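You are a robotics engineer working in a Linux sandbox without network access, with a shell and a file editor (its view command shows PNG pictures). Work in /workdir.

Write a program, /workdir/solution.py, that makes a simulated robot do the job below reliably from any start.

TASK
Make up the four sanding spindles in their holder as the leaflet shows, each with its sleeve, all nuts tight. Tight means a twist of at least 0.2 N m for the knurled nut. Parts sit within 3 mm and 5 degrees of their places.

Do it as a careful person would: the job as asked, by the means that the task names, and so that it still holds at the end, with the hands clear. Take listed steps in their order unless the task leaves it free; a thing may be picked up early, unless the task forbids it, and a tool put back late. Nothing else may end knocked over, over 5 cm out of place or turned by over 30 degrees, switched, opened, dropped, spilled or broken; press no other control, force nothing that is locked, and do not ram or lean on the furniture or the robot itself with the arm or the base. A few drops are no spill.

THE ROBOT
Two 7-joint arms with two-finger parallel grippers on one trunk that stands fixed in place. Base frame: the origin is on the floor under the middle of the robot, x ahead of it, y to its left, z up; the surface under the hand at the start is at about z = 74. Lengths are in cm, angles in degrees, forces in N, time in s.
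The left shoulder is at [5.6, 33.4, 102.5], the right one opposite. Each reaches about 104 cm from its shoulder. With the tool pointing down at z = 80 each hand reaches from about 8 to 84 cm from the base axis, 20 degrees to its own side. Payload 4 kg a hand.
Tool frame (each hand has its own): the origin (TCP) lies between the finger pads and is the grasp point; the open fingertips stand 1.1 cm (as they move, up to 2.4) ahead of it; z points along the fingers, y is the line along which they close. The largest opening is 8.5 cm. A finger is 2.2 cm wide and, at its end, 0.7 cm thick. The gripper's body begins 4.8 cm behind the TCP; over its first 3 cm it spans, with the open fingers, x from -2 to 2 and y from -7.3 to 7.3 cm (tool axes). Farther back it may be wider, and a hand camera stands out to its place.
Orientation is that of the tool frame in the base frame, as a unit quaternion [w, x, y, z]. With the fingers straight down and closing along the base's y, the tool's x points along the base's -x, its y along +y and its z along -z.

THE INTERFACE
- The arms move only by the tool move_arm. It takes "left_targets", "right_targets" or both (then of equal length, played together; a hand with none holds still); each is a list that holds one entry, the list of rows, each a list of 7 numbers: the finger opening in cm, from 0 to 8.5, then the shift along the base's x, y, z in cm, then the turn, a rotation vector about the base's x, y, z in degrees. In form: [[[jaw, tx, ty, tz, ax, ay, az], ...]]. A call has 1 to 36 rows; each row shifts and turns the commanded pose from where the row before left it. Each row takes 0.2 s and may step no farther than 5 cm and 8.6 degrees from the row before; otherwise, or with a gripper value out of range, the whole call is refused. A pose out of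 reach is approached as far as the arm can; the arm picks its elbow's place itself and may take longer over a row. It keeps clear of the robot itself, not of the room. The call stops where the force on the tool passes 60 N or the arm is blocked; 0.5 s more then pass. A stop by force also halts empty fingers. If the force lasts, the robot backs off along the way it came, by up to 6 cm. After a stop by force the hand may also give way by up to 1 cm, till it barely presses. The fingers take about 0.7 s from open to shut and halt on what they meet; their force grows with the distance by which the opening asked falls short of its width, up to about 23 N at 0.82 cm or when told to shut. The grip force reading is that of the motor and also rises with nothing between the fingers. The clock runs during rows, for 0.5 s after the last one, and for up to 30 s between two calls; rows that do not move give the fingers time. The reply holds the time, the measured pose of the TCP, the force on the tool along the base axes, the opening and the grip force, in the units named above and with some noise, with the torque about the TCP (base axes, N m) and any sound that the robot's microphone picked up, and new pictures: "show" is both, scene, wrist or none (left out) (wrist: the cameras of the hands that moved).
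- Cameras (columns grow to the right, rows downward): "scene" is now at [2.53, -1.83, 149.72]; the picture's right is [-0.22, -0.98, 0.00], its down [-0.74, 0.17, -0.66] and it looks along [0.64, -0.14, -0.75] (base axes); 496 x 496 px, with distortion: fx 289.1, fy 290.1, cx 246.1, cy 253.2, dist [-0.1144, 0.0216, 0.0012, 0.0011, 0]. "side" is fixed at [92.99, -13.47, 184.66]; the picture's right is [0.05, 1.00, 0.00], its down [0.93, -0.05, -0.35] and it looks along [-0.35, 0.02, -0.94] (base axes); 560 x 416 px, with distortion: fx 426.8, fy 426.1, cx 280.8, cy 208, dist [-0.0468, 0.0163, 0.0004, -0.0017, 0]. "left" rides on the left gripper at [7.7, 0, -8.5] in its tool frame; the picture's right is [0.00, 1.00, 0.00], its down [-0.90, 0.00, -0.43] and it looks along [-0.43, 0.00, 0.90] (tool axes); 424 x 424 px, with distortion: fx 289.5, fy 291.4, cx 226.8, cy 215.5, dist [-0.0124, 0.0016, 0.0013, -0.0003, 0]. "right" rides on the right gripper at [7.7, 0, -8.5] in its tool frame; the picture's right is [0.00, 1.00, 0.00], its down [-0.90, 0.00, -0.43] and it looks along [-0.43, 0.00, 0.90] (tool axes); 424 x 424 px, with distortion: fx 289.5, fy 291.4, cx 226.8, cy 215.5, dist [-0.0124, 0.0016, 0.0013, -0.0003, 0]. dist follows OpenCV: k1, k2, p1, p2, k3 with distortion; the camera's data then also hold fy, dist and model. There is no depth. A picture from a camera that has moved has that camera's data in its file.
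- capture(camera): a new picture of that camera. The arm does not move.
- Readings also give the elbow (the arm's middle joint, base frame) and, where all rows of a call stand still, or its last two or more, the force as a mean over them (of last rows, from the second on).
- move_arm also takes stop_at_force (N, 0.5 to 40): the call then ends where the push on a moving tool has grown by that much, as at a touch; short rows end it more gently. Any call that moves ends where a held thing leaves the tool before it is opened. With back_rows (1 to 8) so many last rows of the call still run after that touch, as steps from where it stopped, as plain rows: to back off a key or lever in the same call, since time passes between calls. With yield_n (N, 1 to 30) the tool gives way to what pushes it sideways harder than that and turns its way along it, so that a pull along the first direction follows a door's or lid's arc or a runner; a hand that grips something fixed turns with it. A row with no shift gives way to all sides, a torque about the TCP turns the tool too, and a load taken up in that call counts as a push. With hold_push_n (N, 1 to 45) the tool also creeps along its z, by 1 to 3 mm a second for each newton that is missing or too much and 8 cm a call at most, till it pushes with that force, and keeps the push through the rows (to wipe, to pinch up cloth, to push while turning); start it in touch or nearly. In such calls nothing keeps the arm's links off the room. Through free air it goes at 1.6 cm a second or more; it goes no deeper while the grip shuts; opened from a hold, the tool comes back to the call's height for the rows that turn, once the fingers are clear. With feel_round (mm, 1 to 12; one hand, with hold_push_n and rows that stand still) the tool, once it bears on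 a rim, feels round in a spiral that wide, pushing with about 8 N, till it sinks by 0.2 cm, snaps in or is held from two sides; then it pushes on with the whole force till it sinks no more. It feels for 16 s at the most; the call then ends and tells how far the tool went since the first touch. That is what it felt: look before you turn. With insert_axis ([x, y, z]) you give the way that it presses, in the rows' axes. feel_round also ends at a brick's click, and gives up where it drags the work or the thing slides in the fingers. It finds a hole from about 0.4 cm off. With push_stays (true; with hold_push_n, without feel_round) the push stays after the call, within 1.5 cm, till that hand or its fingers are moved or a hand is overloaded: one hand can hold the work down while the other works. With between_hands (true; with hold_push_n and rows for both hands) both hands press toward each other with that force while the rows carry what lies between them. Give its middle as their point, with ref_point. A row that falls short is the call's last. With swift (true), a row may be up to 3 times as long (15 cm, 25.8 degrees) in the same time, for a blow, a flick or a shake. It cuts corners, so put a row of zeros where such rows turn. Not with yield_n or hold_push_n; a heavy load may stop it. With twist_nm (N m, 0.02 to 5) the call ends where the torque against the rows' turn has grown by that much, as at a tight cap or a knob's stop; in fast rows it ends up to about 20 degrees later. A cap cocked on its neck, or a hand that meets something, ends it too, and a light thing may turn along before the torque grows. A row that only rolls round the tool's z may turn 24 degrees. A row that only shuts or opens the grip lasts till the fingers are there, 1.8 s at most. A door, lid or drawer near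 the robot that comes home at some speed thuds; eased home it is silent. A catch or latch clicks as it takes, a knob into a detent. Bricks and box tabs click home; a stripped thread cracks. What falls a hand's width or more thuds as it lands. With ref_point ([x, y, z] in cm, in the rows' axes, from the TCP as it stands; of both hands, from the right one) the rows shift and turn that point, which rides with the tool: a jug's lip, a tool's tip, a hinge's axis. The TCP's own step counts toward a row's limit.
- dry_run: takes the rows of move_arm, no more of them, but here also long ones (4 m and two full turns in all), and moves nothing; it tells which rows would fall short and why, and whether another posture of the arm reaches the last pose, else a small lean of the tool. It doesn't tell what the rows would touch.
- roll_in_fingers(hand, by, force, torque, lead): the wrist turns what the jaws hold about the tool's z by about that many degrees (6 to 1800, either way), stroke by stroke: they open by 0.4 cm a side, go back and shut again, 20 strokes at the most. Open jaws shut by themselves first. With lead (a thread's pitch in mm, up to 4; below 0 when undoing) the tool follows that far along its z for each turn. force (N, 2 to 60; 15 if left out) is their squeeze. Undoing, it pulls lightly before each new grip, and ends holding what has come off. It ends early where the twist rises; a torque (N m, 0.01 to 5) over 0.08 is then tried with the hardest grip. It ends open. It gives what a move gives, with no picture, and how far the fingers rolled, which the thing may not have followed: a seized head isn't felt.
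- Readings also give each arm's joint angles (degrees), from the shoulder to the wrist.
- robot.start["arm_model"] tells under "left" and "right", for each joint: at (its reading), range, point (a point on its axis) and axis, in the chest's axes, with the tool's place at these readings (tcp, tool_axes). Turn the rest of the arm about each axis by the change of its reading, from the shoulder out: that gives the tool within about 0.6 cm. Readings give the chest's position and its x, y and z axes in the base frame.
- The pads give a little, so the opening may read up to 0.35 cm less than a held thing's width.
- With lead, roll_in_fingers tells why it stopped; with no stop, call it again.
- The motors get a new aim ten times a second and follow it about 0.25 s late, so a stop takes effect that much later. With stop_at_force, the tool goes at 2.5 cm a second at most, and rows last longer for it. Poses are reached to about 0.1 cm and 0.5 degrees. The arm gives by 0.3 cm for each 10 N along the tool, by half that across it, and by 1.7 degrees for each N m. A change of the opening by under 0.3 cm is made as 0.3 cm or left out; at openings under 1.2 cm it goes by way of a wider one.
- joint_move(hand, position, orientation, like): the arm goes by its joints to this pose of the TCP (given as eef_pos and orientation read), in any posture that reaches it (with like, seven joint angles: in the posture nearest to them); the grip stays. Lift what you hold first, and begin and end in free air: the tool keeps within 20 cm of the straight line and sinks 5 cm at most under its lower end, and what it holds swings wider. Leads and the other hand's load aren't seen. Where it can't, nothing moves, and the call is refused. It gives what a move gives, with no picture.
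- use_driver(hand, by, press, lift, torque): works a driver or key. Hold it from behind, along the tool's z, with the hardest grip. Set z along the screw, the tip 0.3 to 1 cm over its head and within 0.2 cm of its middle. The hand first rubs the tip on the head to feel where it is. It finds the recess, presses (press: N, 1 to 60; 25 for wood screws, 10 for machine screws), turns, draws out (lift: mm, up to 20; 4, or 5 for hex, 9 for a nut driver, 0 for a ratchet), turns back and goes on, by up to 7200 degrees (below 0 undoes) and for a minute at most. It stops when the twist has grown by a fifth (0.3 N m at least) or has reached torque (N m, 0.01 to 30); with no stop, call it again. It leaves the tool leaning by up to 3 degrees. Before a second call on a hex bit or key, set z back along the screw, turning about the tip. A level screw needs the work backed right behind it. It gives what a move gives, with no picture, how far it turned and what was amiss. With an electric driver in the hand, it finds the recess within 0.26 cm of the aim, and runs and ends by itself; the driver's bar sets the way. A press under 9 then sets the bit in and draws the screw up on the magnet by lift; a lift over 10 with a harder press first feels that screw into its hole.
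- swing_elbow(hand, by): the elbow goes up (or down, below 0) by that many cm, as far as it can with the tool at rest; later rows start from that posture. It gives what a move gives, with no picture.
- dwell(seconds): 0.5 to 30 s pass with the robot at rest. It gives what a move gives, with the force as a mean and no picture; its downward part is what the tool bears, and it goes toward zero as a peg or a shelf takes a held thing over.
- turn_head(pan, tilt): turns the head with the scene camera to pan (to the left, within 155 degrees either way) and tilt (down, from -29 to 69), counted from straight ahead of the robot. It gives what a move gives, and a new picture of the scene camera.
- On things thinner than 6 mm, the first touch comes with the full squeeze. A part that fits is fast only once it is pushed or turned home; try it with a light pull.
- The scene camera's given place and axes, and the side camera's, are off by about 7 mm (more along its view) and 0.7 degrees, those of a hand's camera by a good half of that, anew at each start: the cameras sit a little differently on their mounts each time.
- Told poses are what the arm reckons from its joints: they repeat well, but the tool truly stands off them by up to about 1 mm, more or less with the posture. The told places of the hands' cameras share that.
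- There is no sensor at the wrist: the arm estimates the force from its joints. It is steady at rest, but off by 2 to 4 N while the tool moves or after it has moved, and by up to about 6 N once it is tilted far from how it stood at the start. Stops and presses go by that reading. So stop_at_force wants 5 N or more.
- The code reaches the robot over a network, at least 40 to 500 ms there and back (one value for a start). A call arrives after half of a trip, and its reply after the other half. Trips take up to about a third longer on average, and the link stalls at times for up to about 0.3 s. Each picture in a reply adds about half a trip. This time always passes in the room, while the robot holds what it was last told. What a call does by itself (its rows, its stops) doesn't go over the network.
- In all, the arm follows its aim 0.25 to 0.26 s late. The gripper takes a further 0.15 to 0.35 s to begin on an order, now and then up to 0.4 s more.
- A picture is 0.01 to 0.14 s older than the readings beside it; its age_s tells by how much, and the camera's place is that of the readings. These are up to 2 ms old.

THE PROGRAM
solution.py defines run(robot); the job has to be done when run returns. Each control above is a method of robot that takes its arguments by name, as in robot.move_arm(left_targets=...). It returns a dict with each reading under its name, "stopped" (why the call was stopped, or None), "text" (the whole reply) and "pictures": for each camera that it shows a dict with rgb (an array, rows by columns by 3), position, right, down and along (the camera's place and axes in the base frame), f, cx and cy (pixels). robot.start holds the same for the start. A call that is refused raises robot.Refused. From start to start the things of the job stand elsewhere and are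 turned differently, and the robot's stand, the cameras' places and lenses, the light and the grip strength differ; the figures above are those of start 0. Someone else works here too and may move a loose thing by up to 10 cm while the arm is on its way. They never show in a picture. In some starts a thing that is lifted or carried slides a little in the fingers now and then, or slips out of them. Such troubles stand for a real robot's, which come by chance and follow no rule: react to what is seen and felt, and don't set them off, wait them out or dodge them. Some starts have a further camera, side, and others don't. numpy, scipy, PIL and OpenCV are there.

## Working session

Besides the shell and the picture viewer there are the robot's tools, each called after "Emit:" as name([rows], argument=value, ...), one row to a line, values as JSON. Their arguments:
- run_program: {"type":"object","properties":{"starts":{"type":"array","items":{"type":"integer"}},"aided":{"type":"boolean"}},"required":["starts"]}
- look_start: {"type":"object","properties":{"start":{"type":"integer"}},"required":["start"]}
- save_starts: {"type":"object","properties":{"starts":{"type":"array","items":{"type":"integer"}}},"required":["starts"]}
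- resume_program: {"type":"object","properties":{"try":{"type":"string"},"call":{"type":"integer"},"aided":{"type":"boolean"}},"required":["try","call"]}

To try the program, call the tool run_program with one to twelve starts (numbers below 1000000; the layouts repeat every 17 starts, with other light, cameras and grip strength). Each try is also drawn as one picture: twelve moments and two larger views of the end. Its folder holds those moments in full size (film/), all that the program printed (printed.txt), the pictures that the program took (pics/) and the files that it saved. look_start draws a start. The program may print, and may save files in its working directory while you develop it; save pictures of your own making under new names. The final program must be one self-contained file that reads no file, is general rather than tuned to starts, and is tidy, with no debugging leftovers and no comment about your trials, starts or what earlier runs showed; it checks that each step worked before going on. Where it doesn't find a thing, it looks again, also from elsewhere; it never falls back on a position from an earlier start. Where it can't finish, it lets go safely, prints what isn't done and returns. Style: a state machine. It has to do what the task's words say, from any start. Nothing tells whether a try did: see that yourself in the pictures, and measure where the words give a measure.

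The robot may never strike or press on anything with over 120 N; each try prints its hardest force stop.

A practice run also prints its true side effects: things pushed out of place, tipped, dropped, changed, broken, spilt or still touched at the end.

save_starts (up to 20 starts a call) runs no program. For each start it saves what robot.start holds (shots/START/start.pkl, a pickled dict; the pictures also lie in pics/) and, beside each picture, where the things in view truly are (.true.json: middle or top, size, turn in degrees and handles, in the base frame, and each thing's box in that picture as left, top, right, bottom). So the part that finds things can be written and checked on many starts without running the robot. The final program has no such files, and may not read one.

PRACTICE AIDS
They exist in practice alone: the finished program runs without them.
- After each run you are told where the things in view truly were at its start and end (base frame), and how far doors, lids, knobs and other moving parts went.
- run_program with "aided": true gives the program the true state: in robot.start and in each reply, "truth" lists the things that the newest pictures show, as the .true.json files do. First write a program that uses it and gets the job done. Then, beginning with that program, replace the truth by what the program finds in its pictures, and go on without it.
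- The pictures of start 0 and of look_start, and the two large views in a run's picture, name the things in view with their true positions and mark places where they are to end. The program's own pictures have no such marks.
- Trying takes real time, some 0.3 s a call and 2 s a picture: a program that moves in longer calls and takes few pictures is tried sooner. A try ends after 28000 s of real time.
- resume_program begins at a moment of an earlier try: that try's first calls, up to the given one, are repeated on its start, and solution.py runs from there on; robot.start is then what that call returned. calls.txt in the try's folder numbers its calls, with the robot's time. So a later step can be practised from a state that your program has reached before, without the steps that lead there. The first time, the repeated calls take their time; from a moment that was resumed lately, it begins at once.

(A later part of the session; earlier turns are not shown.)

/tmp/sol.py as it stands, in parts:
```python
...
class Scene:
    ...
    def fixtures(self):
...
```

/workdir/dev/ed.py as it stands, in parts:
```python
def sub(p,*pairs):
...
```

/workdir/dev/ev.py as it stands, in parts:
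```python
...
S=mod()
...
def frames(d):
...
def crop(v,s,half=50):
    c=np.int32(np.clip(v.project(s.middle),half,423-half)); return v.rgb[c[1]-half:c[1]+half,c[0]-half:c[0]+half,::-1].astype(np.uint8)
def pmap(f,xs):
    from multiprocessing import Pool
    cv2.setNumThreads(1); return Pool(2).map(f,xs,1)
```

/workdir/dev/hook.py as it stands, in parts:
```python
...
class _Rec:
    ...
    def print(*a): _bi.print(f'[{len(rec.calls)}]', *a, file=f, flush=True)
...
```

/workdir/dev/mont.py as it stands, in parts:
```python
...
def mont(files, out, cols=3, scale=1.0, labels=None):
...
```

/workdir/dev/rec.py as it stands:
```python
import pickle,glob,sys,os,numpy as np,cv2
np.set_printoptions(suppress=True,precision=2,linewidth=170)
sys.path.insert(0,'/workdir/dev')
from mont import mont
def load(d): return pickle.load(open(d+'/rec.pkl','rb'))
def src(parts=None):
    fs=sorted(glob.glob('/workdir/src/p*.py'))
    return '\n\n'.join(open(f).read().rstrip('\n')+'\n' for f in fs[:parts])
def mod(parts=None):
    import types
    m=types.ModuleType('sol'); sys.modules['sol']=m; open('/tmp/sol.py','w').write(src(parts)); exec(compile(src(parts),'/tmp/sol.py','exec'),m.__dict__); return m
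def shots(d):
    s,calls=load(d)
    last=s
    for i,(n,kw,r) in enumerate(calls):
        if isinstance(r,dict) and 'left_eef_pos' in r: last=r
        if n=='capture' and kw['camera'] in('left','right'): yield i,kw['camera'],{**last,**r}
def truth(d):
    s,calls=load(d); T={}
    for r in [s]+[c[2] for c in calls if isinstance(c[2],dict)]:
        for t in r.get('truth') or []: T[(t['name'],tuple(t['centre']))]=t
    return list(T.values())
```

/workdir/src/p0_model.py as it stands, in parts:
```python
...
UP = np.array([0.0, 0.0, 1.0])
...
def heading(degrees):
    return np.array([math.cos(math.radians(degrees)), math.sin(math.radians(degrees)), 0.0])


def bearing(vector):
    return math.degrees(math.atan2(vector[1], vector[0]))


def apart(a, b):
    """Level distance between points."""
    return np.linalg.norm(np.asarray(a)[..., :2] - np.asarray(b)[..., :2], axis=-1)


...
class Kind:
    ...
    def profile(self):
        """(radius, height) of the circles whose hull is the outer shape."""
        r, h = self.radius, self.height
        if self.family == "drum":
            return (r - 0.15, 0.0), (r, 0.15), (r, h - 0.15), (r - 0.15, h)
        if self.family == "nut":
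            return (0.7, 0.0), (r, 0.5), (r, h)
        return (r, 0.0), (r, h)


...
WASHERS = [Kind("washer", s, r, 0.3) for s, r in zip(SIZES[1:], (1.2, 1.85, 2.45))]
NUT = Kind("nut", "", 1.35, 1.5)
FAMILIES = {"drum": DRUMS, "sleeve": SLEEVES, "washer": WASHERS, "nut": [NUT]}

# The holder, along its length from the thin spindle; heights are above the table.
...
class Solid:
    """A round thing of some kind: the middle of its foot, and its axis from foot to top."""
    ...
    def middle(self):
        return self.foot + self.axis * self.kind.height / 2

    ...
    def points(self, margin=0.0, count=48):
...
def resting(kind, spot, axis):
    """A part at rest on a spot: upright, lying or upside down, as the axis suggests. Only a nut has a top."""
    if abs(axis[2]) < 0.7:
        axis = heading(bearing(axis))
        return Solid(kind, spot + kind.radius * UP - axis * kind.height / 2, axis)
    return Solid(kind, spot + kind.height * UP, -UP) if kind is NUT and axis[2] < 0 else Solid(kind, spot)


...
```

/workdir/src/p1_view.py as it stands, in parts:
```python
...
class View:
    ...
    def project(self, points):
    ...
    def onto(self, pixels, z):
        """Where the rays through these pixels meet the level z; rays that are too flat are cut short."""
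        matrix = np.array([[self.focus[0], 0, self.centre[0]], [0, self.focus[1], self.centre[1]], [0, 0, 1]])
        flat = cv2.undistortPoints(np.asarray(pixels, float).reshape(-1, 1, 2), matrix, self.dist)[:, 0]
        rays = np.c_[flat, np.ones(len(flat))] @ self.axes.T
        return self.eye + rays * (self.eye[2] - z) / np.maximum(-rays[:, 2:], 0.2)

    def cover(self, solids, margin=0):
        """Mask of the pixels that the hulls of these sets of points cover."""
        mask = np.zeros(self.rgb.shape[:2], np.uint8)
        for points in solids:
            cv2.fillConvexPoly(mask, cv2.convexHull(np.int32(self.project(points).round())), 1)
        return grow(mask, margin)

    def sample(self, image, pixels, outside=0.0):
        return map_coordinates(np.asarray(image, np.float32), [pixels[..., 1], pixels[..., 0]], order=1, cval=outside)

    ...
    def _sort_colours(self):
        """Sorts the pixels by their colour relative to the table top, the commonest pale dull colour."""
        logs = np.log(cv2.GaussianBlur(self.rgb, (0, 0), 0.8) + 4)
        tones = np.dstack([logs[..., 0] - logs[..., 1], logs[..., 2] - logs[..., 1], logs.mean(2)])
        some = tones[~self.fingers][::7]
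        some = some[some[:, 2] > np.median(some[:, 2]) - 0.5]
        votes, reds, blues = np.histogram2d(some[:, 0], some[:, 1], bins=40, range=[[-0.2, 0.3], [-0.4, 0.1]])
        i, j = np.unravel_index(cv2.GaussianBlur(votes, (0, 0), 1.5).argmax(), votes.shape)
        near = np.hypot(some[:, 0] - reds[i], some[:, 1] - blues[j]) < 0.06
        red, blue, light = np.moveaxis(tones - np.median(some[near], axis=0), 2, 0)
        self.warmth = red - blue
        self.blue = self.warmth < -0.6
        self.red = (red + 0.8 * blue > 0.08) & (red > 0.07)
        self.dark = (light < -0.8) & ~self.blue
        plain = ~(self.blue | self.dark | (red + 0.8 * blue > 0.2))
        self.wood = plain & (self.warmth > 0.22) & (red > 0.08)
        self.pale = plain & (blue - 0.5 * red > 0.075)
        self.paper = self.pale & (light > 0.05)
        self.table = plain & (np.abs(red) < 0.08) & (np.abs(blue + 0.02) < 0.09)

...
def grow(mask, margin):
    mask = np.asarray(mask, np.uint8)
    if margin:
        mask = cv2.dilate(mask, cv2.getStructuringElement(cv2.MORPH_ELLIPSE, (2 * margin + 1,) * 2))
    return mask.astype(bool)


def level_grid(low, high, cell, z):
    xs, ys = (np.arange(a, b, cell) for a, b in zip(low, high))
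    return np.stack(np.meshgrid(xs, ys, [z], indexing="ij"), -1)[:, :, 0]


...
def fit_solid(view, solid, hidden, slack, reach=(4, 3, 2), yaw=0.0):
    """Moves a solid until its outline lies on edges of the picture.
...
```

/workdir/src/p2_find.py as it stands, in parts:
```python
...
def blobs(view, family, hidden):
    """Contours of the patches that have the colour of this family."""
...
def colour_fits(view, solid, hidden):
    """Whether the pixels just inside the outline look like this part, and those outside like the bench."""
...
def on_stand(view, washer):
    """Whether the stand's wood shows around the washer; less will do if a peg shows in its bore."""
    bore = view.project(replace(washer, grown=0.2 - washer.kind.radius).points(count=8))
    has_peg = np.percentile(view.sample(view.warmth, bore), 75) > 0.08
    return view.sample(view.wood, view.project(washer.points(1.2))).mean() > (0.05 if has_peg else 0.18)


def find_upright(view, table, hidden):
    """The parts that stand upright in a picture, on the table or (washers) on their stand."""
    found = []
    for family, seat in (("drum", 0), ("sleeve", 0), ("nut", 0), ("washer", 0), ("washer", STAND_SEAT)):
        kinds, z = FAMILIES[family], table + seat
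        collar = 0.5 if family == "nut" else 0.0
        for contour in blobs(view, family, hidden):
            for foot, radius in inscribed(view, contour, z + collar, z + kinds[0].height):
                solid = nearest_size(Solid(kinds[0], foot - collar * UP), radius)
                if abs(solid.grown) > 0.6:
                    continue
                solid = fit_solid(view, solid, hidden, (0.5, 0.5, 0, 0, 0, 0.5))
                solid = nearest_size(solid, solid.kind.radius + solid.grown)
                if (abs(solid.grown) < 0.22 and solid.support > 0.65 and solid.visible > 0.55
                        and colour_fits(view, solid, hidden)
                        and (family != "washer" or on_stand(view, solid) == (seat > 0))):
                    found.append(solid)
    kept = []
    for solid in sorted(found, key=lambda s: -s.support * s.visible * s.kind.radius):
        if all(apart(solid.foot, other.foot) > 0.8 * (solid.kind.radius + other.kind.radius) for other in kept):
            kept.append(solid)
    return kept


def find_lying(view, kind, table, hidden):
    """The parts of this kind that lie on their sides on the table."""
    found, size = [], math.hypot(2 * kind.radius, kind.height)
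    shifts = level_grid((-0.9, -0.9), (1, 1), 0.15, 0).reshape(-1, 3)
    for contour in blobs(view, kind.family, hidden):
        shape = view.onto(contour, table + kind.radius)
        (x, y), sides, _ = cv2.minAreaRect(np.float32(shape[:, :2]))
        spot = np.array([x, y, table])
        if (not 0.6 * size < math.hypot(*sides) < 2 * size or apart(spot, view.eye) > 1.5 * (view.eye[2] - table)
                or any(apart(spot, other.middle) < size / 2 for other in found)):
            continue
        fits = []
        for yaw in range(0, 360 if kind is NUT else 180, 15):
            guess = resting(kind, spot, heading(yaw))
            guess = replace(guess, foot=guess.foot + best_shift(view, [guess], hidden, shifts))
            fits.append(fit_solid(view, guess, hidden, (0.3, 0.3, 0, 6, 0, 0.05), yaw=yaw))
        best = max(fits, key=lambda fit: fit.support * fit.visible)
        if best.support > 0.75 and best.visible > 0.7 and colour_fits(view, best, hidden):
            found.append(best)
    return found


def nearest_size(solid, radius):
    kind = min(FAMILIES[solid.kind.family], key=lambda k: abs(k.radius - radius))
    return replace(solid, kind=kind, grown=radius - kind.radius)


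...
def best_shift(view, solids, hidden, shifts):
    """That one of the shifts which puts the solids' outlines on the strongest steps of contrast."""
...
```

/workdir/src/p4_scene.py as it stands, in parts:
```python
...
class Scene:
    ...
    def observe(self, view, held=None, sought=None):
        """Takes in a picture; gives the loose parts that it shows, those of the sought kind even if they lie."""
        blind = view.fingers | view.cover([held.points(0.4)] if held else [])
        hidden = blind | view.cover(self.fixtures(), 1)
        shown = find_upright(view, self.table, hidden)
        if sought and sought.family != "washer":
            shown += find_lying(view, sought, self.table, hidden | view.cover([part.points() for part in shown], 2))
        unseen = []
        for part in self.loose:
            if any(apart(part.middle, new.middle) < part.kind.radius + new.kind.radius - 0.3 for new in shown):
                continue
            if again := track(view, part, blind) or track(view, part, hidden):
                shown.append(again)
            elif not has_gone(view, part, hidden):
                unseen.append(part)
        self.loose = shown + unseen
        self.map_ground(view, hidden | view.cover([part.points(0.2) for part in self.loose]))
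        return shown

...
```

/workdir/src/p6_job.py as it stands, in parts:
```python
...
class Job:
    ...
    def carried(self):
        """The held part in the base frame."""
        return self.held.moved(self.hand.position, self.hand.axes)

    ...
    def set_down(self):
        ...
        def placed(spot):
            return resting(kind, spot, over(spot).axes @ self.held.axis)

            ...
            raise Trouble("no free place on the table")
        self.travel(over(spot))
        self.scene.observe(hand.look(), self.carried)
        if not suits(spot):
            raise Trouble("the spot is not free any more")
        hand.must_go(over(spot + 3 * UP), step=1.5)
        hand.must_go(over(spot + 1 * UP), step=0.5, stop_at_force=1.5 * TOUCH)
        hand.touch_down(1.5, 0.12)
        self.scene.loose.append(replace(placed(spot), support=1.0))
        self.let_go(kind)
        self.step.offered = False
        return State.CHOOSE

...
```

```bash
cd /workdir; cut -c1-170 runs/011_start29/log.txt | grep -v -E ' (recover|approach|grasp) ' | head -230
```

```text
[19] t32 survey left [ 57.88   1.85 105.98] F[-0.7, 0.8, 0.1]
[54] t102 calibrate Frame(origin=array([ 62.77, -17.1 ,  73.98]), yaw=np.float64(-90.15276227144076)) r[ 62.78 -17.08] r[ 62.76 -24.05] r[ 62.76 -32.07] r[ 62.76 -40.88] 
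[54] t102 next_step ===== nut on the thin spindle
[54] t102 choose right [ 52.22 -13.91  73.98] w165 l0 c0.0
[57]    sees ['[38.8  -9.83 74.73] a[0. 0. 1.] s1.00', '[ 52.18 -13.94  74.73] a[0. 0. 1.] s1.00']
[59]    sees ['[ 52.28 -13.81  74.73] a[0. 0. 1.] s0.97']
[67] t118 measure_held [ 52.23 -13.79  73.98] d[-0.03 -0.04 -0.  ] tilt 0.0 g-0.01 s0.96 v0.61 o2.65 gf35.6
[72] nut on the thin spindle: dropped on purpose at [ 45.   -16.    73.98] lean 80 w 85
[77]    sees ['[38.74 -9.77 74.73] a[0. 0. 1.] s1.00']
[77] t140 search right [ 45.06 -15.99  95.97] F[-0.5, -1.2, -0.2]
[77] t140 choose right [38.74 -9.77 73.98] w165 l0 c0.0
[79]    sees ['[38.74 -9.78 74.73] a[0. 0. 1.] s1.00']
[81]    sees ['[38.82 -9.71 74.73] a[0. 0. 1.] s0.97']
[86] t153 measure_held [38.85 -9.68 73.98] d[0.04 0.   0.  ] tilt 0.0 g-0.00 s1.00 v0.59 o2.65 gf36.1
[91] nut on the thin spindle: dropped on purpose at [ 45.   -16.    73.98] lean 80 w 85
[95]    sees ['[ 41.57 -13.59  74.73] a[0. 0. 1.] s1.00']
[95] t173 search right [ 45.02 -16.07  95.94] F[-2.0, -1.5, -0.5]
[95] t173 choose right [ 41.57 -13.59  73.98] w165 l0 c0.0
[97]    sees ['[ 41.58 -13.51  74.73] a[0. 0. 1.] s1.00']
[99]    sees ['[ 41.68 -13.44  74.73] a[0. 0. 1.] s1.00']
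[104] t186 measure_held [ 41.69 -13.41  73.98] d[ 0.03 -0.01  0.  ] tilt 0.0 g-0.01 s0.98 v0.61 o2.68 gf35.7
[113] nut on the thin spindle: dropped on purpose at [ 49.   -28.    73.98] lean 80 w 265
[118]    sees []
[118] t215 search right [ 48.97 -27.99  95.92] F[-0.5, 0.3, 1.1]
[118] t215 choose left [60.5   8.26 73.98] w185 l0 c2.5
[122]    sees ['[60.72  8.27 74.73] a[0. 0. 1.] s1.00']
[124]    sees ['[60.65  8.35 74.73] a[0. 0. 1.] s0.96']
[132] t236 measure_held [60.68  8.54 73.98] d[-0.04 -0.2   0.  ] tilt 0.0 g0.08 s0.91 v0.59 o2.65 gf35.9
[139]    let go at -0.22 F[1.3, 0.8, 4.1]
[141] t256 set_down left [ 48.37 -18.62  90.86] F[1.9, 0.1, -0.9]
[141] t256 choose right [ 48.96 -26.16  73.98] w165 l0 c0.0
[147]    sees ['[ 48.57 -18.35  74.73] a[0. 0. 1.] s0.90']
[147] nut on the thin spindle: the part is not as it was seen
[148] t268 choose right [ 48.57 -18.35  73.98] w165 l0 c0.0
[151]    sees ['[ 48.48 -18.36  74.73] a[0. 0. 1.] s1.00']
[153]    sees ['[ 48.67 -18.29  74.73] a[0. 0. 1.] s0.94']
[155] nut on the thin spindle: the right hand stopped: stopped in row 8 (right hand): the force on the tool changed by as much as was asked; the commanded pose now lies o
[157] t283 choose right [ 48.67 -18.29  73.98] w215 l0 c0.1
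[159]    sees ['[ 48.54 -18.33  74.73] a[0. 0. 1.] s0.94']
[161]    sees ['[ 48.64 -18.34  74.73] a[0. 0. 1.] s0.88']
[166] t296 measure_held [ 48.66 -18.37  73.98] d[0.03 0.02 0.  ] tilt 0.0 g0.00 s0.73 v0.61 o2.65 gf36.0
[173]    let go at -0.01 F[-0.8, -1.6, 1.1]
[175] t315 set_down right [ 48.83 -17.97  91.06] F[-0.7, -0.9, -0.6]
[175] t315 next_step ===== nut on the small spindle
[175] t315 choose right [ 49.   -18.    73.98] w165 l0 c0.0
[177]    sees ['[ 48.82 -18.07  74.73] a[0. 0. 1.] s1.00']
[179]    sees ['[ 48.92 -17.96  74.73] a[0. 0. 1.] s0.90']
[186] nut on the small spindle: the fingers shut to 4.75 cm, not on the part
[188] t336 choose right [ 48.92 -17.96  73.98] w215 l0 c0.1
[192]    sees ['[ 49.9  -18.7   74.73] a[0. 0. 1.] s1.00']
[194]    sees ['[ 49.95 -18.67  74.73] a[0. 0. 1.] s0.97']
[202] t354 measure_held [ 49.96 -18.68  73.98] d[ 0.01  0.01 -0.  ] tilt 0.0 g0.02 s0.87 v0.59 o2.68 gf36.0
[205] nut on the small spindle: the right hand stopped: stopped in row 8 (right hand): the held thing left the tool; the commanded pose is now the measured one
[209]    sees []
[209] t367 search right [39.62 -6.14 95.91] F[-0.9, -1.9, -0.7]
[209] t367 choose right [74.26 -5.86 73.98] w175 l10 c3.1
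[211]    sees ['[74.2  -5.88 74.73] a[0. 0. 1.] s1.00']
[213]    sees ['[74.27 -5.79 74.73] a[0. 0. 1.] s0.95']
[221] t384 measure_held [74.28 -5.79 73.98] d[ 0.01 -0.    0.  ] tilt 0.0 g-0.00 s0.94 v0.62 o2.65 gf35.8
[228]    let go at -0.02 F[0.1, -1.0, 3.2]
[230] t403 set_down right [ 48.84 -12.09  91.09] F[-0.1, -2.4, -2.1]
[230] t403 choose right [ 49.   -12.    73.98] w165 l0 c0.0
[232]    sees ['[ 48.83 -12.19  74.73] a[0. 0. 1.] s1.00']
[234]    sees ['[ 48.92 -12.01  74.73] a[0. 0. 1.] s1.00']
[242] t419 measure_held [ 48.91 -12.04  73.98] d[-0.02  0.01  0.  ] tilt 0.0 g0.00 s0.98 v0.60 o2.68 gf35.9
[247] nut on the small spindle: dropped on purpose at [ 45.   -16.    73.98] lean 80 w 85
[251]    sees []
[251] t440 search right [ 45.01 -16.09  95.98] F[-0.4, -0.1, 1.4]
[251] t440 choose right [ 45.01 -16.09  95.98] F[-0.4, -0.1, 1.4]
[254]    sees []
[254] t446 search right [ 45.   -16.02  95.91] F[0.2, -1.9, 1.6]
[254] t446 choose right [ 45.   -16.02  95.91] F[0.2, -1.9, 1.6]
[257]    sees []
[257] t454 search right [ 45.  -16.   95.9] F[0.9, -2.8, 0.6]
[257] t454 choose right [ 45.  -16.   95.9] F[0.9, -2.8, 0.6]
[259]    sees []
[259] t459 search right [ 48.1  -11.98 105.95] F[0.9, -0.4, -0.1]
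[259] t459 choose right [ 48.1  -11.98 105.95] F[0.9, -0.4, -0.1]
[262]    sees []
[262] t466 search right [ 48.09 -35.89 105.84] F[1.3, -0.6, 1.7]
[262] t466 choose right [ 48.09 -35.89 105.84] F[1.3, -0.6, 1.7]
[265]    sees []
[265] t472 search right [ 48.09 -59.95 105.88] F[2.9, -0.7, 0.0]
[265] t472 choose right [ 48.09 -59.95 105.88] F[2.9, -0.7, 0.0]
[267]    sees []
[267] t476 search right [ 71.99 -60.15 106.03] F[-0.4, -0.1, 1.6]
[267] t476 choose right [ 71.99 -60.15 106.03] F[-0.4, -0.1, 1.6]
[269]    sees []
[269] t479 search right [ 71.99 -35.98 105.94] F[2.3, -1.1, 0.0]
[269] t479 choose right [ 71.99 -35.98 105.94] F[2.3, -1.1, 0.0]
[272]    sees []
[272] t484 search right [ 72.05 -12.03 105.96] F[0.1, -1.0, 0.9]
[272] t484 choose right [ 72.05 -12.03 105.96] F[0.1, -1.0, 0.9]
[277]    sees []
[277] t494 search left [ 71.74   5.65 105.94] F[-0.5, -0.2, -1.7]
[277] t494 choose left [ 71.74   5.65 105.94] F[-0.5, -0.2, -1.7]
[279]    sees []
[279] t497 search left [ 71.69  23.55 106.03] F[-0.5, 0.0, -1.6]
[279] t497 choose left [ 71.69  23.55 106.03] F[-0.5, 0.0, -1.6]
[281]    sees []
[281] t499 search left [ 57.7   21.71 105.96] F[-1.1, -0.2, 0.0]
[281] t499 choose left [ 57.7   21.71 105.96] F[-1.1, -0.2, 0.0]
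[283]    sees []
[283] t501 search left [ 47.71  21.66 105.95] F[-0.3, 0.5, -0.9]
[283] t501 choose left [ 47.71  21.66 105.95] F[-0.3, 0.5, -0.9]
[285]    sees []
[285] t504 search left [ 47.71   1.6  105.98] F[-1.9, 0.3, -1.9]
[285] t504 choose left [ 47.71   1.6  105.98] F[-1.9, 0.3, -1.9]
[287]    sees []
[287] t507 search left [ 57.78   1.64 105.98] F[-0.2, -1.4, -0.7]
[287] t507 choose left [ 57.78   1.64 105.98] F[-0.2, -1.4, -0.7]
[293]    sees []
[293] t519 search right [ 57.92 -12.08 105.93] F[1.1, -1.2, 4.5]
[293] t519 choose right [ 57.92 -12.08 105.93] F[1.1, -1.2, 4.5]
[295]    sees []
[295] t523 search right [ 57.98 -36.1  105.94] F[1.0, -1.1, 2.1]
[295] t523 choose right [ 57.98 -36.1  105.94] F[1.0, -1.1, 2.1]
[297]    sees []
[297] t526 search right [ 57.97 -60.1  105.94] F[1.5, 0.9, 2.2]
[297] t526 choose right [ 57.97 -60.1  105.94] F[1.5, 0.9, 2.2]
[297] nut on the small spindle: found no such part within reach
[297] t526 search right [ 57.97 -60.1  105.94] F[1.5, 0.9, 2.2]
[297] t526 next_step ===== medium drum on the medium spindle
[297] t526 choose right [ 48.45 -46.59  73.98] w165 l0 c0.0
[299]    sees ['[ 48.51 -46.57  76.48] a[0. 0. 1.] s1.00']
[301]    sees ['[ 48.58 -46.57  76.48] a[0. 0. 1.] s1.00']
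[309] t540 measure_held [ 48.58 -46.46  73.98] d[-0.01 -0.11 -0.  ] tilt 0.0 g-0.02 s1.00 v0.62 o3.73 gf5.6
[314] medium drum on the medium spindle: dropped on purpose at [ 47.   -24.    73.98] lean 65 w 265
[319]    sees ['[ 43.72 -26.65  75.88] a[0.32 0.95 0.  ] s0.97']
[319] t565 search right [ 47.01 -23.85  95.99] F[-0.5, -3.3, 1.8]
[319] t565 choose right [ 42.93 -29.02  75.88] w120 l-30 c0.1
[322]    sees ['[ 43.78 -26.71  75.88] a[0.32 0.95 0.  ] s1.00']
[324]    sees ['[ 43.79 -26.65  75.88] a[0.32 0.95 0.  ] s1.00']
[332] t582 measure_held [ 43.02 -28.94  75.88] d[ 0.07 -0.   -0.04] tilt 90.0 g-0.03 s1.00 v0.65 o3.67 gf3.7
[340]    let go at -0.44 F[0.4, -3.8, 3.4]
[342] t604 set_down right [ 48.88 -33.01  91.03] F[-0.4, -2.4, -0.3]
[342] t604 choose right [ 49.   -32.    73.98] w165 l0 c0.0
[345]    sees ['[ 49.04 -32.14  76.48] a[0. 0. 1.] s1.00']
[347]    sees ['[ 49.05 -32.1   76.48] a[0. 0. 1.] s1.00']
[351] t616 measure_held [ 49.08 -32.13  73.98] d[0.02 0.04 0.  ] tilt 0.0 g-0.04 s1.00 v0.61 o3.64 gf6.6
[358]    let go at 0.37 F[-1.0, -0.8, 1.0]
[360] t632 set_down right [ 48.89 -32.    91.03] F[-1.5, -2.5, -2.0]
[360] t632 next_step ===== large drum on the large spindle
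[360] t632 choose right [ 58.34 -59.25  73.98] w165 l0 c0.0
[362]    sees ['[ 58.2  -58.72  76.48] a[0. 0. 1.] s1.00']
[364]    sees ['[ 58.24 -58.68  76.48] a[0. 0. 1.] s1.00']
[368] t644 measure_held [ 58.27 -58.65  73.98] d[ 0.02 -0.03 -0.  ] tilt 0.0 g-0.03 s1.00 v0.69 o4.91 gf6.2
[374] large drum on the large spindle: dropped on purpose at [ 49.   -22.    73.98] lean 65 w 75
[379]    sees ['[ 48.95 -21.8   76.48] a[-0.51  0.86  0.  ] s0.90']
[379] t666 search right [ 48.97 -22.01  95.92] F[-0.3, -2.1, 0.2]
[379] t666 choose right [ 50.22 -23.95  76.48] w75 l-30 c0.4
[381]    sees ['[ 49.06 -21.82  76.48] a[-0.5   0.86  0.  ] s0.93']
[383]    sees ['[ 49.02 -21.77  76.48] a[-0.5   0.86  0.  ] s0.91']
[391] t683 measure_held [ 50.26 -23.88  76.48] d[ 0.04  0.   -0.02] tilt 90.0 g-0.03 s0.84 v0.69 o4.84 gf5.0
[397]    let go at -0.34 F[-1.3, -4.4, 4.2]
[399] t702 set_down right [ 39.05 -32.68  90.94] F[-0.9, -1.4, 1.1]
[399] t702 choose right [ 39.   -32.    73.98] w165 l0 c0.0
[401]    sees ['[ 39.14 -32.09  76.48] a[0. 0. 1.] s1.00']
[403]    sees ['[ 39.17 -32.07  76.48] a[0. 0. 1.] s1.00']
[410] t717 measure_held [ 39.16 -32.05  73.98] d[-0.   -0.02 -0.  ] tilt 0.0 g-0.03 s1.00 v0.68 o4.88 gf4.8
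[417]    let go at -0.21 F[0.7, -3.0, 5.6]
[419] t735 set_down right [ 48.97 -41.92  91.05] F[-0.6, -0.1, 1.1]
[419] t735 next_step ===== thin sleeve on the thin spindle
[419] t735 choose left [72.71  1.25 73.98] w175 l20 c3.5
[424]    sees ['[73.32  1.47 76.48] a[0. 0. 1.] s1.00']
[426]    sees ['[73.27  1.54 76.48] a[0. 0. 1.] s1.00']
[434] t756 measure_held [73.27  1.8  73.98] d[-0.13 -0.22 -0.04] tilt 0.0 g0.06 s0.86 v0.46 o1.6 gf9.1
[442]    let go at -0.02 F[-0.3, -0.7, -0.3]
[444] t776 set_down left [ 48.38 -16.44  91.05] F[0.7, -1.1, -2.1]
[444] t776 choose right [ 49.   -16.    73.98] w165 l0 c0.0
[450]    sees ['[ 48.5  -16.57  76.48] a[0. 0. 1.] s0.80']
[452]    sees ['[ 48.49 -16.57  76.48] a[0. 0. 1.] s0.82']
[458] t796 measure_held [ 48.56 -16.52  73.98] d[ 0.08 -0.   -0.  ] tilt 0.0 g0.00 s1.00 v0.46 o1.67 gf11.4
[462] thin sleeve on the thin spindle: dropped on purpose at [ 43.   -20.    73.98] lean -52 w 140
[466]    sees ['[ 42.86 -19.82  74.79] a[0.48 0.88 0.  ] s1.00']
[466] t811 search right [ 42.89 -20.01  95.95] F[-0.3, 0.5, -0.2]
[466] t811 choose right [ 41.65 -22.01  74.79] w140 l-30 c2.3
[468]    sees ['[ 42.86 -19.86  74.79] a[0.47 0.88 0.  ] s0.86']
[470]    sees ['[ 42.95 -19.75  74.79] a[0.47 0.88 0.  ] s0.76']
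[476] thin sleeve on the thin spindle: the part does not sit in the fingers as it should
[484]    let go at 0.12 F[-0.4, -4.8, 0.8]
[486] t846 set_down right [45.79 -9.81 91.06] F[-0.5, -3.3, 0.5]
[486] t846 choose right [45.   -8.   73.98] w165 l0 c0.0
[489]    sees ['[45.07 -8.15 76.48] a[0. 0. 1.] s1.00']
[491]    sees ['[45.06 -8.11 76.48] a[0. 0. 1.] s1.00']
[495] t859 measure_held [45.12 -8.09 73.98] d[ 0.05  0.03 -0.  ] tilt 0.0 g0.01 s1.00 v0.40 o1.64 gf10.8
[503]    let go at -0.03 F[0.3, 0.2, 0.1]
[505] t878 set_down right [53.03 -4.06 90.99] F[0.4, -0.8, 0.3]
[505] t878 next_step ===== medium sleeve on the medium spindle
[505] t878 choose right [ 72.6  -44.54  73.98] w165 l0 c0.0
[508]    sees ['[ 72.57 -44.67  76.48] a[0. 0. 1.] s1.00']
[510]    sees ['[ 72.66 -44.6   76.48] a[0. 0. 1.] s0.99']
[517] t894 measure_held [ 72.63 -44.66  73.98] d[-0.03  0.06 -0.  ] tilt 0.0 g0.01 s1.00 v0.64 o4.19 gf9.8
[523] medium sleeve on the medium spindle: dropped on purpose at [43.   -4.   73.98] lean 65 w 75
[528]    sees ['[43.09 -3.57 76.08] a[-0.8   0.59  0.  ] s1.00']
[528] t917 search right [43.04 -4.01 95.93] F[-2.0, -1.6, 0.4]
[528] t917 choose right [45.1  -5.05 76.08] w254 l-30 c0.3
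[530]    sees ['[43.08 -3.56 76.08] a[-0.81  0.59  0.  ] s0.94']
[532]    sees ['[43.11 -3.56 76.08] a[-0.81  0.59  0.  ] s0.90']
[540] t933 measure_held [45.12 -5.09 76.08] d[ 0.02  0.04 -0.01] tilt 90.0 g0.02 s0.82 v0.70 o4.16 gf8.0
[550]    let go at -0.03 F[1.6, -3.1, 1.6]
[552] t958 set_down right [ 38.9  -30.9   90.97] F[-0.7, -2.9, 1.4]
[552] t958 choose right [ 39.   -30.    73.98] w165 l0 c0.0
[554]    sees ['[ 39.07 -30.09  76.48] a[0. 0. 1.] s1.00']
[556]    sees ['[ 39.14 -30.03  76.48] a[0. 0. 1.] s1.00']
[564] t973 measure_held [ 39.15 -30.04  73.98] d[ 0.    0.02 -0.  ] tilt 0.0 g-0.01 s1.00 v0.66 o4.16 gf7.5
[571]    let go at -0.27 F[-2.2, -0.6, 5.8]
[573] t991 set_down right [ 38.95 -32.09  90.93] F[-0.3, -1.0, -1.8]
[573] t991 next_step ===== large sleeve on the large spindle
[573] t991 choose right [ 73.36 -25.17  73.98] w235 l0 c0.2
[575]    sees ['[ 73.17 -25.11  76.48] a[0. 0. 1.] s1.00']
[577]    sees ['[ 73.18 -25.01  76.48] a[0. 0. 1.] s1.00']
[583] t1004 measure_held [ 73.18 -25.02  73.98] d[ 0.01 -0.    0.  ] tilt 0.0 g0.01 s0.98 v0.69 o5.36 gf7.7
[588] large sleeve on the large spindle: dropped on purpose at [ 43.   -24.    73.98] lean -52 w 100
[592]    sees ['[ 43.02 -22.98  76.68] a[-0.02  1.    0.  ] s1.00']
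[592] t1023 search right [ 43.06 -24.09  95.92] F[1.4, -1.5, -1.2]
[592] t1023 choose right [ 43.07 -25.48  76.68] w105 l-30 c0.2
[594]    sees ['[ 43.08 -23.06  76.68] a[-0.02  1.    0.  ] s1.00']
[596]    sees ['[ 43.07 -22.98  76.68] a[-0.02  1.    0.  ] s0.94']
[600] t1036 measure_held [ 43.12 -25.47  76.68] d[ 0.01 -0.01 -0.  ] tilt 90.0 g0.03 s0.83 v0.72 o5.33 gf5.6
[608]    let go at -0.21 F[-1.1, -4.9, 6.4]
[610] t1059 set_down right [45.27 -8.82 91.04] F[0.4, -3.9, 0.3]
[610] t1059 choose right [45.   -8.   73.98] w165 l0 c0.0
[613]    sees ['[45.1  -8.16 76.48] a[0. 0. 1.] s1.00']
[615]    sees ['[45.14 -8.08 76.48] a[0. 0. 1.] s1.00']
[623] t1076 measure_held [45.12 -8.05 73.98] d[ 0.01 -0.04  0.  ] tilt 0.0 g-0.00 s1.00 v0.69 o5.36 gf6.9
[633]    let go at -0.19 F[-1.1, -0.8, 7.1]
[635] t1100 set_down right [ 53.03 -53.95  90.95] F[-0.9, -2.2, -0.5]
[635] t1100 next_step ===== None
[635] Not done: nut on the small spindle; small drum on the small spindle; small sleeve on the small spindle
```

```bash
cd /workdir; cat > dev/nv.py <<'E'
from ev import *
d=glob.glob('/workdir/runs/'+sys.argv[1])[0]; ims=[];lab=[]
for v,sc in frames(d):
    if not int(sys.argv[2])<v.i<int(sys.argv[3]): continue
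    for s in v.T:
        if s.kind is S.NUT and s.t['tilt']>10:
            p=v.project(s.middle)
            if (p>25).all() and (p<400).all() and np.linalg.norm(v.eye-s.middle)<36:
                ims.append(cv2.resize(crop(v,s,40),None,fx=2,fy=2,interpolation=cv2.INTER_CUBIC)); lab.append(f"{v.i} t{s.t['tilt']} z{s.middle[2]:.1f}")
print(len(ims)); mont(ims[:48],'/workdir/dev/m.png',8,1,lab[:48])
E
python3 dev/nv.py 011_start29 70 300
```

```text
58
```

View /workdir/dev/m.png

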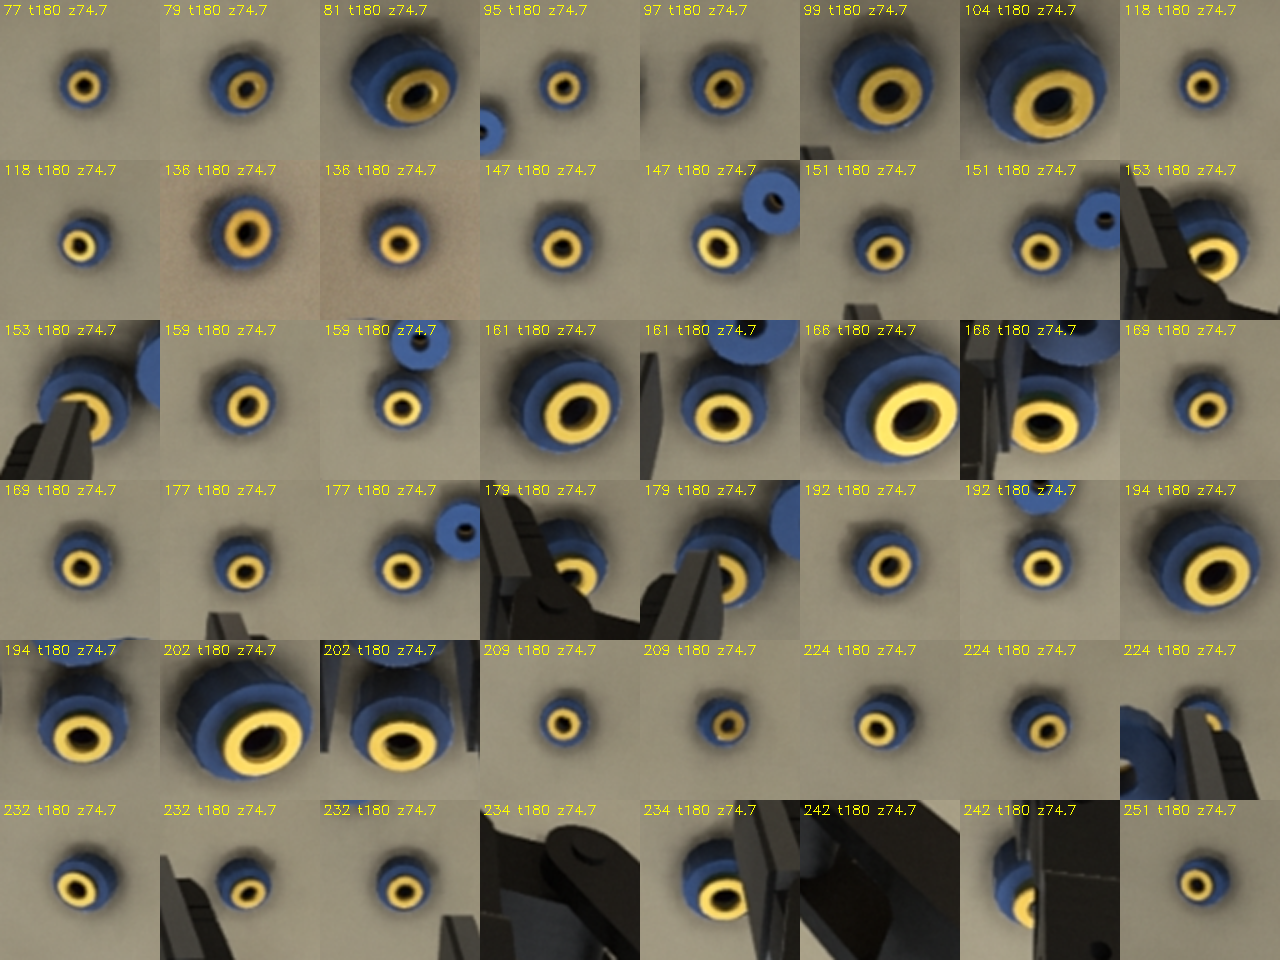

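```bash
cd /workdir; cat > /tmp/b.py <<'E'
import sys; sys.path.insert(0,'/workdir/dev')
from ev import *
def tones(v):
    logs=np.log(cv2.GaussianBlur(v.rgb,(0,0),.8)+4); t=np.dstack([logs[...,0]-logs[...,1],logs[...,2]-logs[...,1],logs.mean(2)]); return t-np.median(t[v.table],axis=0)
B=[]
for v,sc in frames('/workdir/runs/011_start29'):
    if v.i>300: break
    for s in v.T:
        if s.kind is S.NUT and s.t['tilt']>170:
            a=np.arange(12)*np.pi/6; P=s.middle+np.c_[.6*np.cos(a),.6*np.sin(a),np.full(12,.78)]; p=v.project(P)
            if (p>5).all() and (p<418).all() and v.sample(v.fingers,p).max()==0 and np.linalg.norm(v.eye-s.middle)<35:
                t=tones(v); B.append(np.median([v.sample(t[...,k],p) for k in range(3)],axis=1))
B=np.array(B); print('brass',np.percentile(B,[2,25,50,75,98],axis=0), np.percentile(B[:,1]+1.2*B[:,0],[2,25,50,75,98]))
for d in sorted(glob.glob('/workdir/runs/010*')):
    if d.endswith('29'): continue
    W=[]
    for v,sc in frames(d):
        if v.i>60: break
        m=v.wood&v.cover(sc.fixtures()[:1])&~v.fingers
        if m.sum()>100: W.append(tones(v)[m][::5])
    W=np.concatenate(W); print(d[-7:],np.median(W,axis=0),np.percentile(W[:,1]+1.2*W[:,0],[.1,2,50,98]))
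E
python3 /tmp/b.py
```

```text
brass [[ 0.07 -0.69 -0.43]
 [ 0.09 -0.55 -0.16]
 [ 0.12 -0.5   0.03]
 [ 0.13 -0.47  0.14]
 [ 0.16 -0.37  0.46]] [-0.53 -0.4  -0.37 -0.34 -0.22]
start17 [ 0.17 -0.17 -0.15] [-0.02  0.    0.04  0.08]
start19 [ 0.17 -0.17 -0.17] [-0.02 -0.    0.04  0.07]
start20 [ 0.17 -0.17 -0.16] [-0.01  0.    0.04  0.07]
start21 [ 0.17 -0.16 -0.14] [-0.    0.01  0.04  0.07]
start22 [ 0.17 -0.17 -0.16] [-0.02 -0.    0.03  0.07]
start23 [ 0.16 -0.17 -0.15] [-0.02 -0.    0.03  0.07]
start24 [ 0.17 -0.17 -0.16] [-0.02 -0.    0.03  0.07]
start25 [ 0.16 -0.18 -0.15] [-0.03 -0.01  0.02  0.06]
start27 [ 0.17 -0.16 -0.18] [-0.    0.01  0.04  0.07]
start28 [ 0.17 -0.17 -0.15] [-0.03 -0.01  0.03  0.07]
start30 [ 0.17 -0.16 -0.16] [-0.02  0.01  0.04  0.07]
```

```bash
cd /workdir; cat > /tmp/e2.py <<'E'
import sys; sys.path.insert(0,'/workdir/dev')
from ed import sub
sub('p0_model.py',
('''        if self.family == "nut":
            return (0.7, 0.0), (r, 0.5), (r, h)
        return (r, 0.0), (r, h)
''','''        return (r, COLLAR if self.family == "nut" else 0.0), (r, h)
'''),
('whose hull is the outer shape."""','whose hull is the outer shape; of a nut, that of its blue knurl."""'),
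('NUT = Kind("nut", "", 1.35, 1.5)\n','NUT = Kind("nut", "", 1.35, 1.5)\nCOLLAR = 0.5            # height of the brass collar under a nut\'s knurl\n'))
sub('p1_view.py',
('''        plain = ~(self.blue | self.dark | (red + 0.8 * blue > 0.2))
''','''        self.brass = (blue + 1.2 * red < -0.17) & (red > 0) & ~self.dark
        plain = ~(self.blue | self.dark | self.brass | (red + 0.8 * blue > 0.2))
'''))
sub('p2_find.py',
('collar = 0.5 if family == "nut" else 0.0','collar = COLLAR if family == "nut" else 0.0'),
('''and (family != "washer" or on_stand(view, solid) == (seat > 0))):''','''and (family != "washer" or on_stand(view, solid) == (seat > 0))
                        and (family != "nut" or brass_at(view, solid, NUT.height) < 0.25)):'''),
('''def find_upright(view''','''def brass_at(view, nut, height):
    """The share of brass that shows on a ring around a nut's bore, so high over its foot."""
    ring = Solid(Kind("ring", "", 0.6, 0.0), nut.foot + height * nut.axis, nut.axis)
    return view.sample(view.brass, view.project(ring.points(count=12))).mean()


def find_upright(view'''),
(('def find_lying(','def nearest_size'),'''def find_fallen(view, kind, table, hidden):
    """The parts of this kind that lie on their sides on the table, and nuts that are upside down."""
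    found, size = [], math.hypot(2 * kind.radius, kind.height)
    shifts = level_grid((-0.9, -0.9), (1, 1), 0.15, 0).reshape(-1, 3)
    axes = [heading(yaw) for yaw in range(0, 180, 15)]
    contours = blobs(view, kind.family, hidden)
    if kind is NUT:
        axes += [-axis for axis in axes + [UP]]
        hidden = hidden | grow(view.brass, 1)

    def merit(part):
        """A nut's collar must show unless it points away from the camera."""
        brass = brass_at(view, part, 0.1) if kind is NUT else 0.0
        sight = (view.eye - part.middle) / np.linalg.norm(view.eye - part.middle)
        plausible = kind is not NUT or brass > 0.2 or sight @ part.axis > 0.4
        return plausible * (part.support > 0.75) * (part.visible > 0.6) * (part.support + min(brass, 0.2))

    for contour in contours:
        (x, y), sides, _ = cv2.minAreaRect(np.float32(view.onto(contour, table + kind.radius)[:, :2]))
        spot = np.array([x, y, table])
        if (not 0.6 * size < math.hypot(*sides) < 2 * size or apart(spot, view.eye) > 1.5 * (view.eye[2] - table)
                or any(apart(spot, other.middle) < size / 2 for other in found)):
            continue
        fits = []
        for axis in axes:
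            guess = resting(kind, spot, axis)
            guess = replace(guess, foot=guess.foot + best_shift(view, [guess], hidden, shifts))
            fits.append(fit_solid(view, guess, hidden, (0.3, 0.3, 0, 6 * guess.lying, 0, 0.05), yaw=bearing(axis)))
        best = max(fits, key=merit)
        if merit(best) and colour_fits(view, best, hidden):
            found.append(best)
    return found


'''))
sub('p4_scene.py',('shown += find_lying(','shown += find_fallen('),('even if they lie."""','even if fallen."""'))
sub('p6_job.py',('replace(placed(spot), support=1.0)','replace(placed(np.array([*self.carried.middle[:2], self.table])), support=1.0)'))
E
python3 /tmp/e2.py
cat > dev/ly.py <<'E'
# ly.py run lo hi [kindfilter] : fallen parts found vs truth
from ev import *
def one(d):
  out=[];ims=[];lab=[];n=0
  for v,sc in frames(d):
    if not int(sys.argv[2])<v.i<int(sys.argv[3]): continue
    held=[s for s in v.T if s.where=='held']
    hid=v.fingers|v.cover(sc.fixtures(),1)|v.cover([s.points(1.5) for s in held]); up=S.find_upright(v,sc.table,hid); hid2=hid|v.cover([p.points() for p in up],2)
    fall=[s for s in v.T if s.t['tilt']>20 and s.where=='loose']
    ks={s.kind for s in fall}|{S.NUT}; F=[p for k in ks if k.family!='washer' for p in S.find_fallen(v,k,sc.table,hid2)]
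    for p in F+[q for q in up if q.kind is S.NUT]:
        m=[s for s in v.T if s.kind==p.kind and S.apart(s.middle,p.middle)<.8 and abs(s.t['tilt']-p.tilt)<15]
        if not m: out.append(f'{v.i} FALSE {p.kind} {p.middle} {p.axis} s{p.support:.2f} v{p.visible:.2f}'); ims.append(cv2.resize(crop(v,p,40),None,fx=2,fy=2)); lab.append(f'F{v.i}')
        elif not p.upright: n+=1; out.append(f'{v.i} ok {p.kind} {p.middle-m[0].middle} t{p.tilt:.0f} y{S.bearing(p.axis):.0f}/{m[0].t["yaw"]} s{p.support:.2f} v{p.visible:.2f}') if len(sys.argv)>4 and p.lying else 0
    for s in fall:
        px=v.project(s.middle)
        if not any(S.apart(s.middle,p.middle)<.8 for p in F) and (px>25).all() and (px<400).all() and not v.fingers[int(px[1]),int(px[0])] and S.apart(s.middle,v.eye)<v.eye[2]-74:
            ims.append(cv2.resize(crop(v,s,40),None,fx=2,fy=2)); lab.append(f'M{v.i} t{s.t["tilt"]}')
  return out+[f'{d[-11:]} found {n} shown {len(ims)}'],ims,lab
R=pmap(one,sorted(glob.glob('/workdir/runs/'+sys.argv[1])))
for r in R: print('\n'.join(r[0]))
ims=sum([r[1] for r in R],[]); lab=sum([r[2] for r in R],[])
if ims: mont(ims[:48],'/workdir/dev/m.png',8,1,lab[:48])
E
python3 dev/ly.py 011_start29 70 640 v
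```

```text
262 FALSE nut [ 45.13 -16.23  75.36] [ 0.49 -0.87  0.  ] s0.85 v0.76
319 ok medium drum [-0.07 -0.04  0.01] t90 y71/-18.0 s0.97 v1.00
322 ok medium drum [-0.03 -0.1   0.01] t90 y71/-18.0 s1.00 v1.00
324 ok medium drum [-0.02 -0.08  0.01] t90 y71/-18.0 s1.00 v1.00
379 ok large drum [-0.05 -0.09  0.01] t90 y121/-149.0 s0.91 v1.00
381 ok large drum [ 0.05 -0.12  0.01] t90 y120/-149.0 s0.93 v1.00
401 FALSE nut [ 46.33 -18.03  74.76] [ 0.  0. -1.] s0.76 v1.00
401 FALSE nut [ 49.38 -26.94  74.76] [ 0.  0. -1.] s1.00 v0.84
466 ok thin sleeve [-0.04 -0.11  0.02] t90 y61/-28.0 s0.97 v1.00
468 ok thin sleeve [-0.04 -0.14  0.02] t90 y62/-28.0 s0.86 v1.00
499 FALSE nut [ 46.52 -17.6   75.36] [0.96 0.28 0.  ] s0.76 v0.61
499 FALSE nut [37.93 -3.48 75.36] [0.96 0.27 0.  ] s0.88 v0.61
528 FALSE nut [ 49.29 -26.59  75.36] [0.01 1.   0.  ] s0.92 v0.76
528 ok medium sleeve [-0.01 -0.06  0.01] t90 y144/-126.0 s1.00 v1.00
530 ok medium sleeve [-0.01 -0.05  0.01] t90 y144/-126.0 s0.95 v1.00
532 ok medium sleeve [-0.   -0.04  0.01] t90 y144/-126.0 s0.90 v1.00
592 ok large sleeve [ 0.02 -0.07  0.01] t90 y91/2.0 s1.00 v1.00
594 ok large sleeve [ 0.07 -0.16  0.01] t90 y91/2.0 s1.00 v1.00
011_start29 found 61 shown 116
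```

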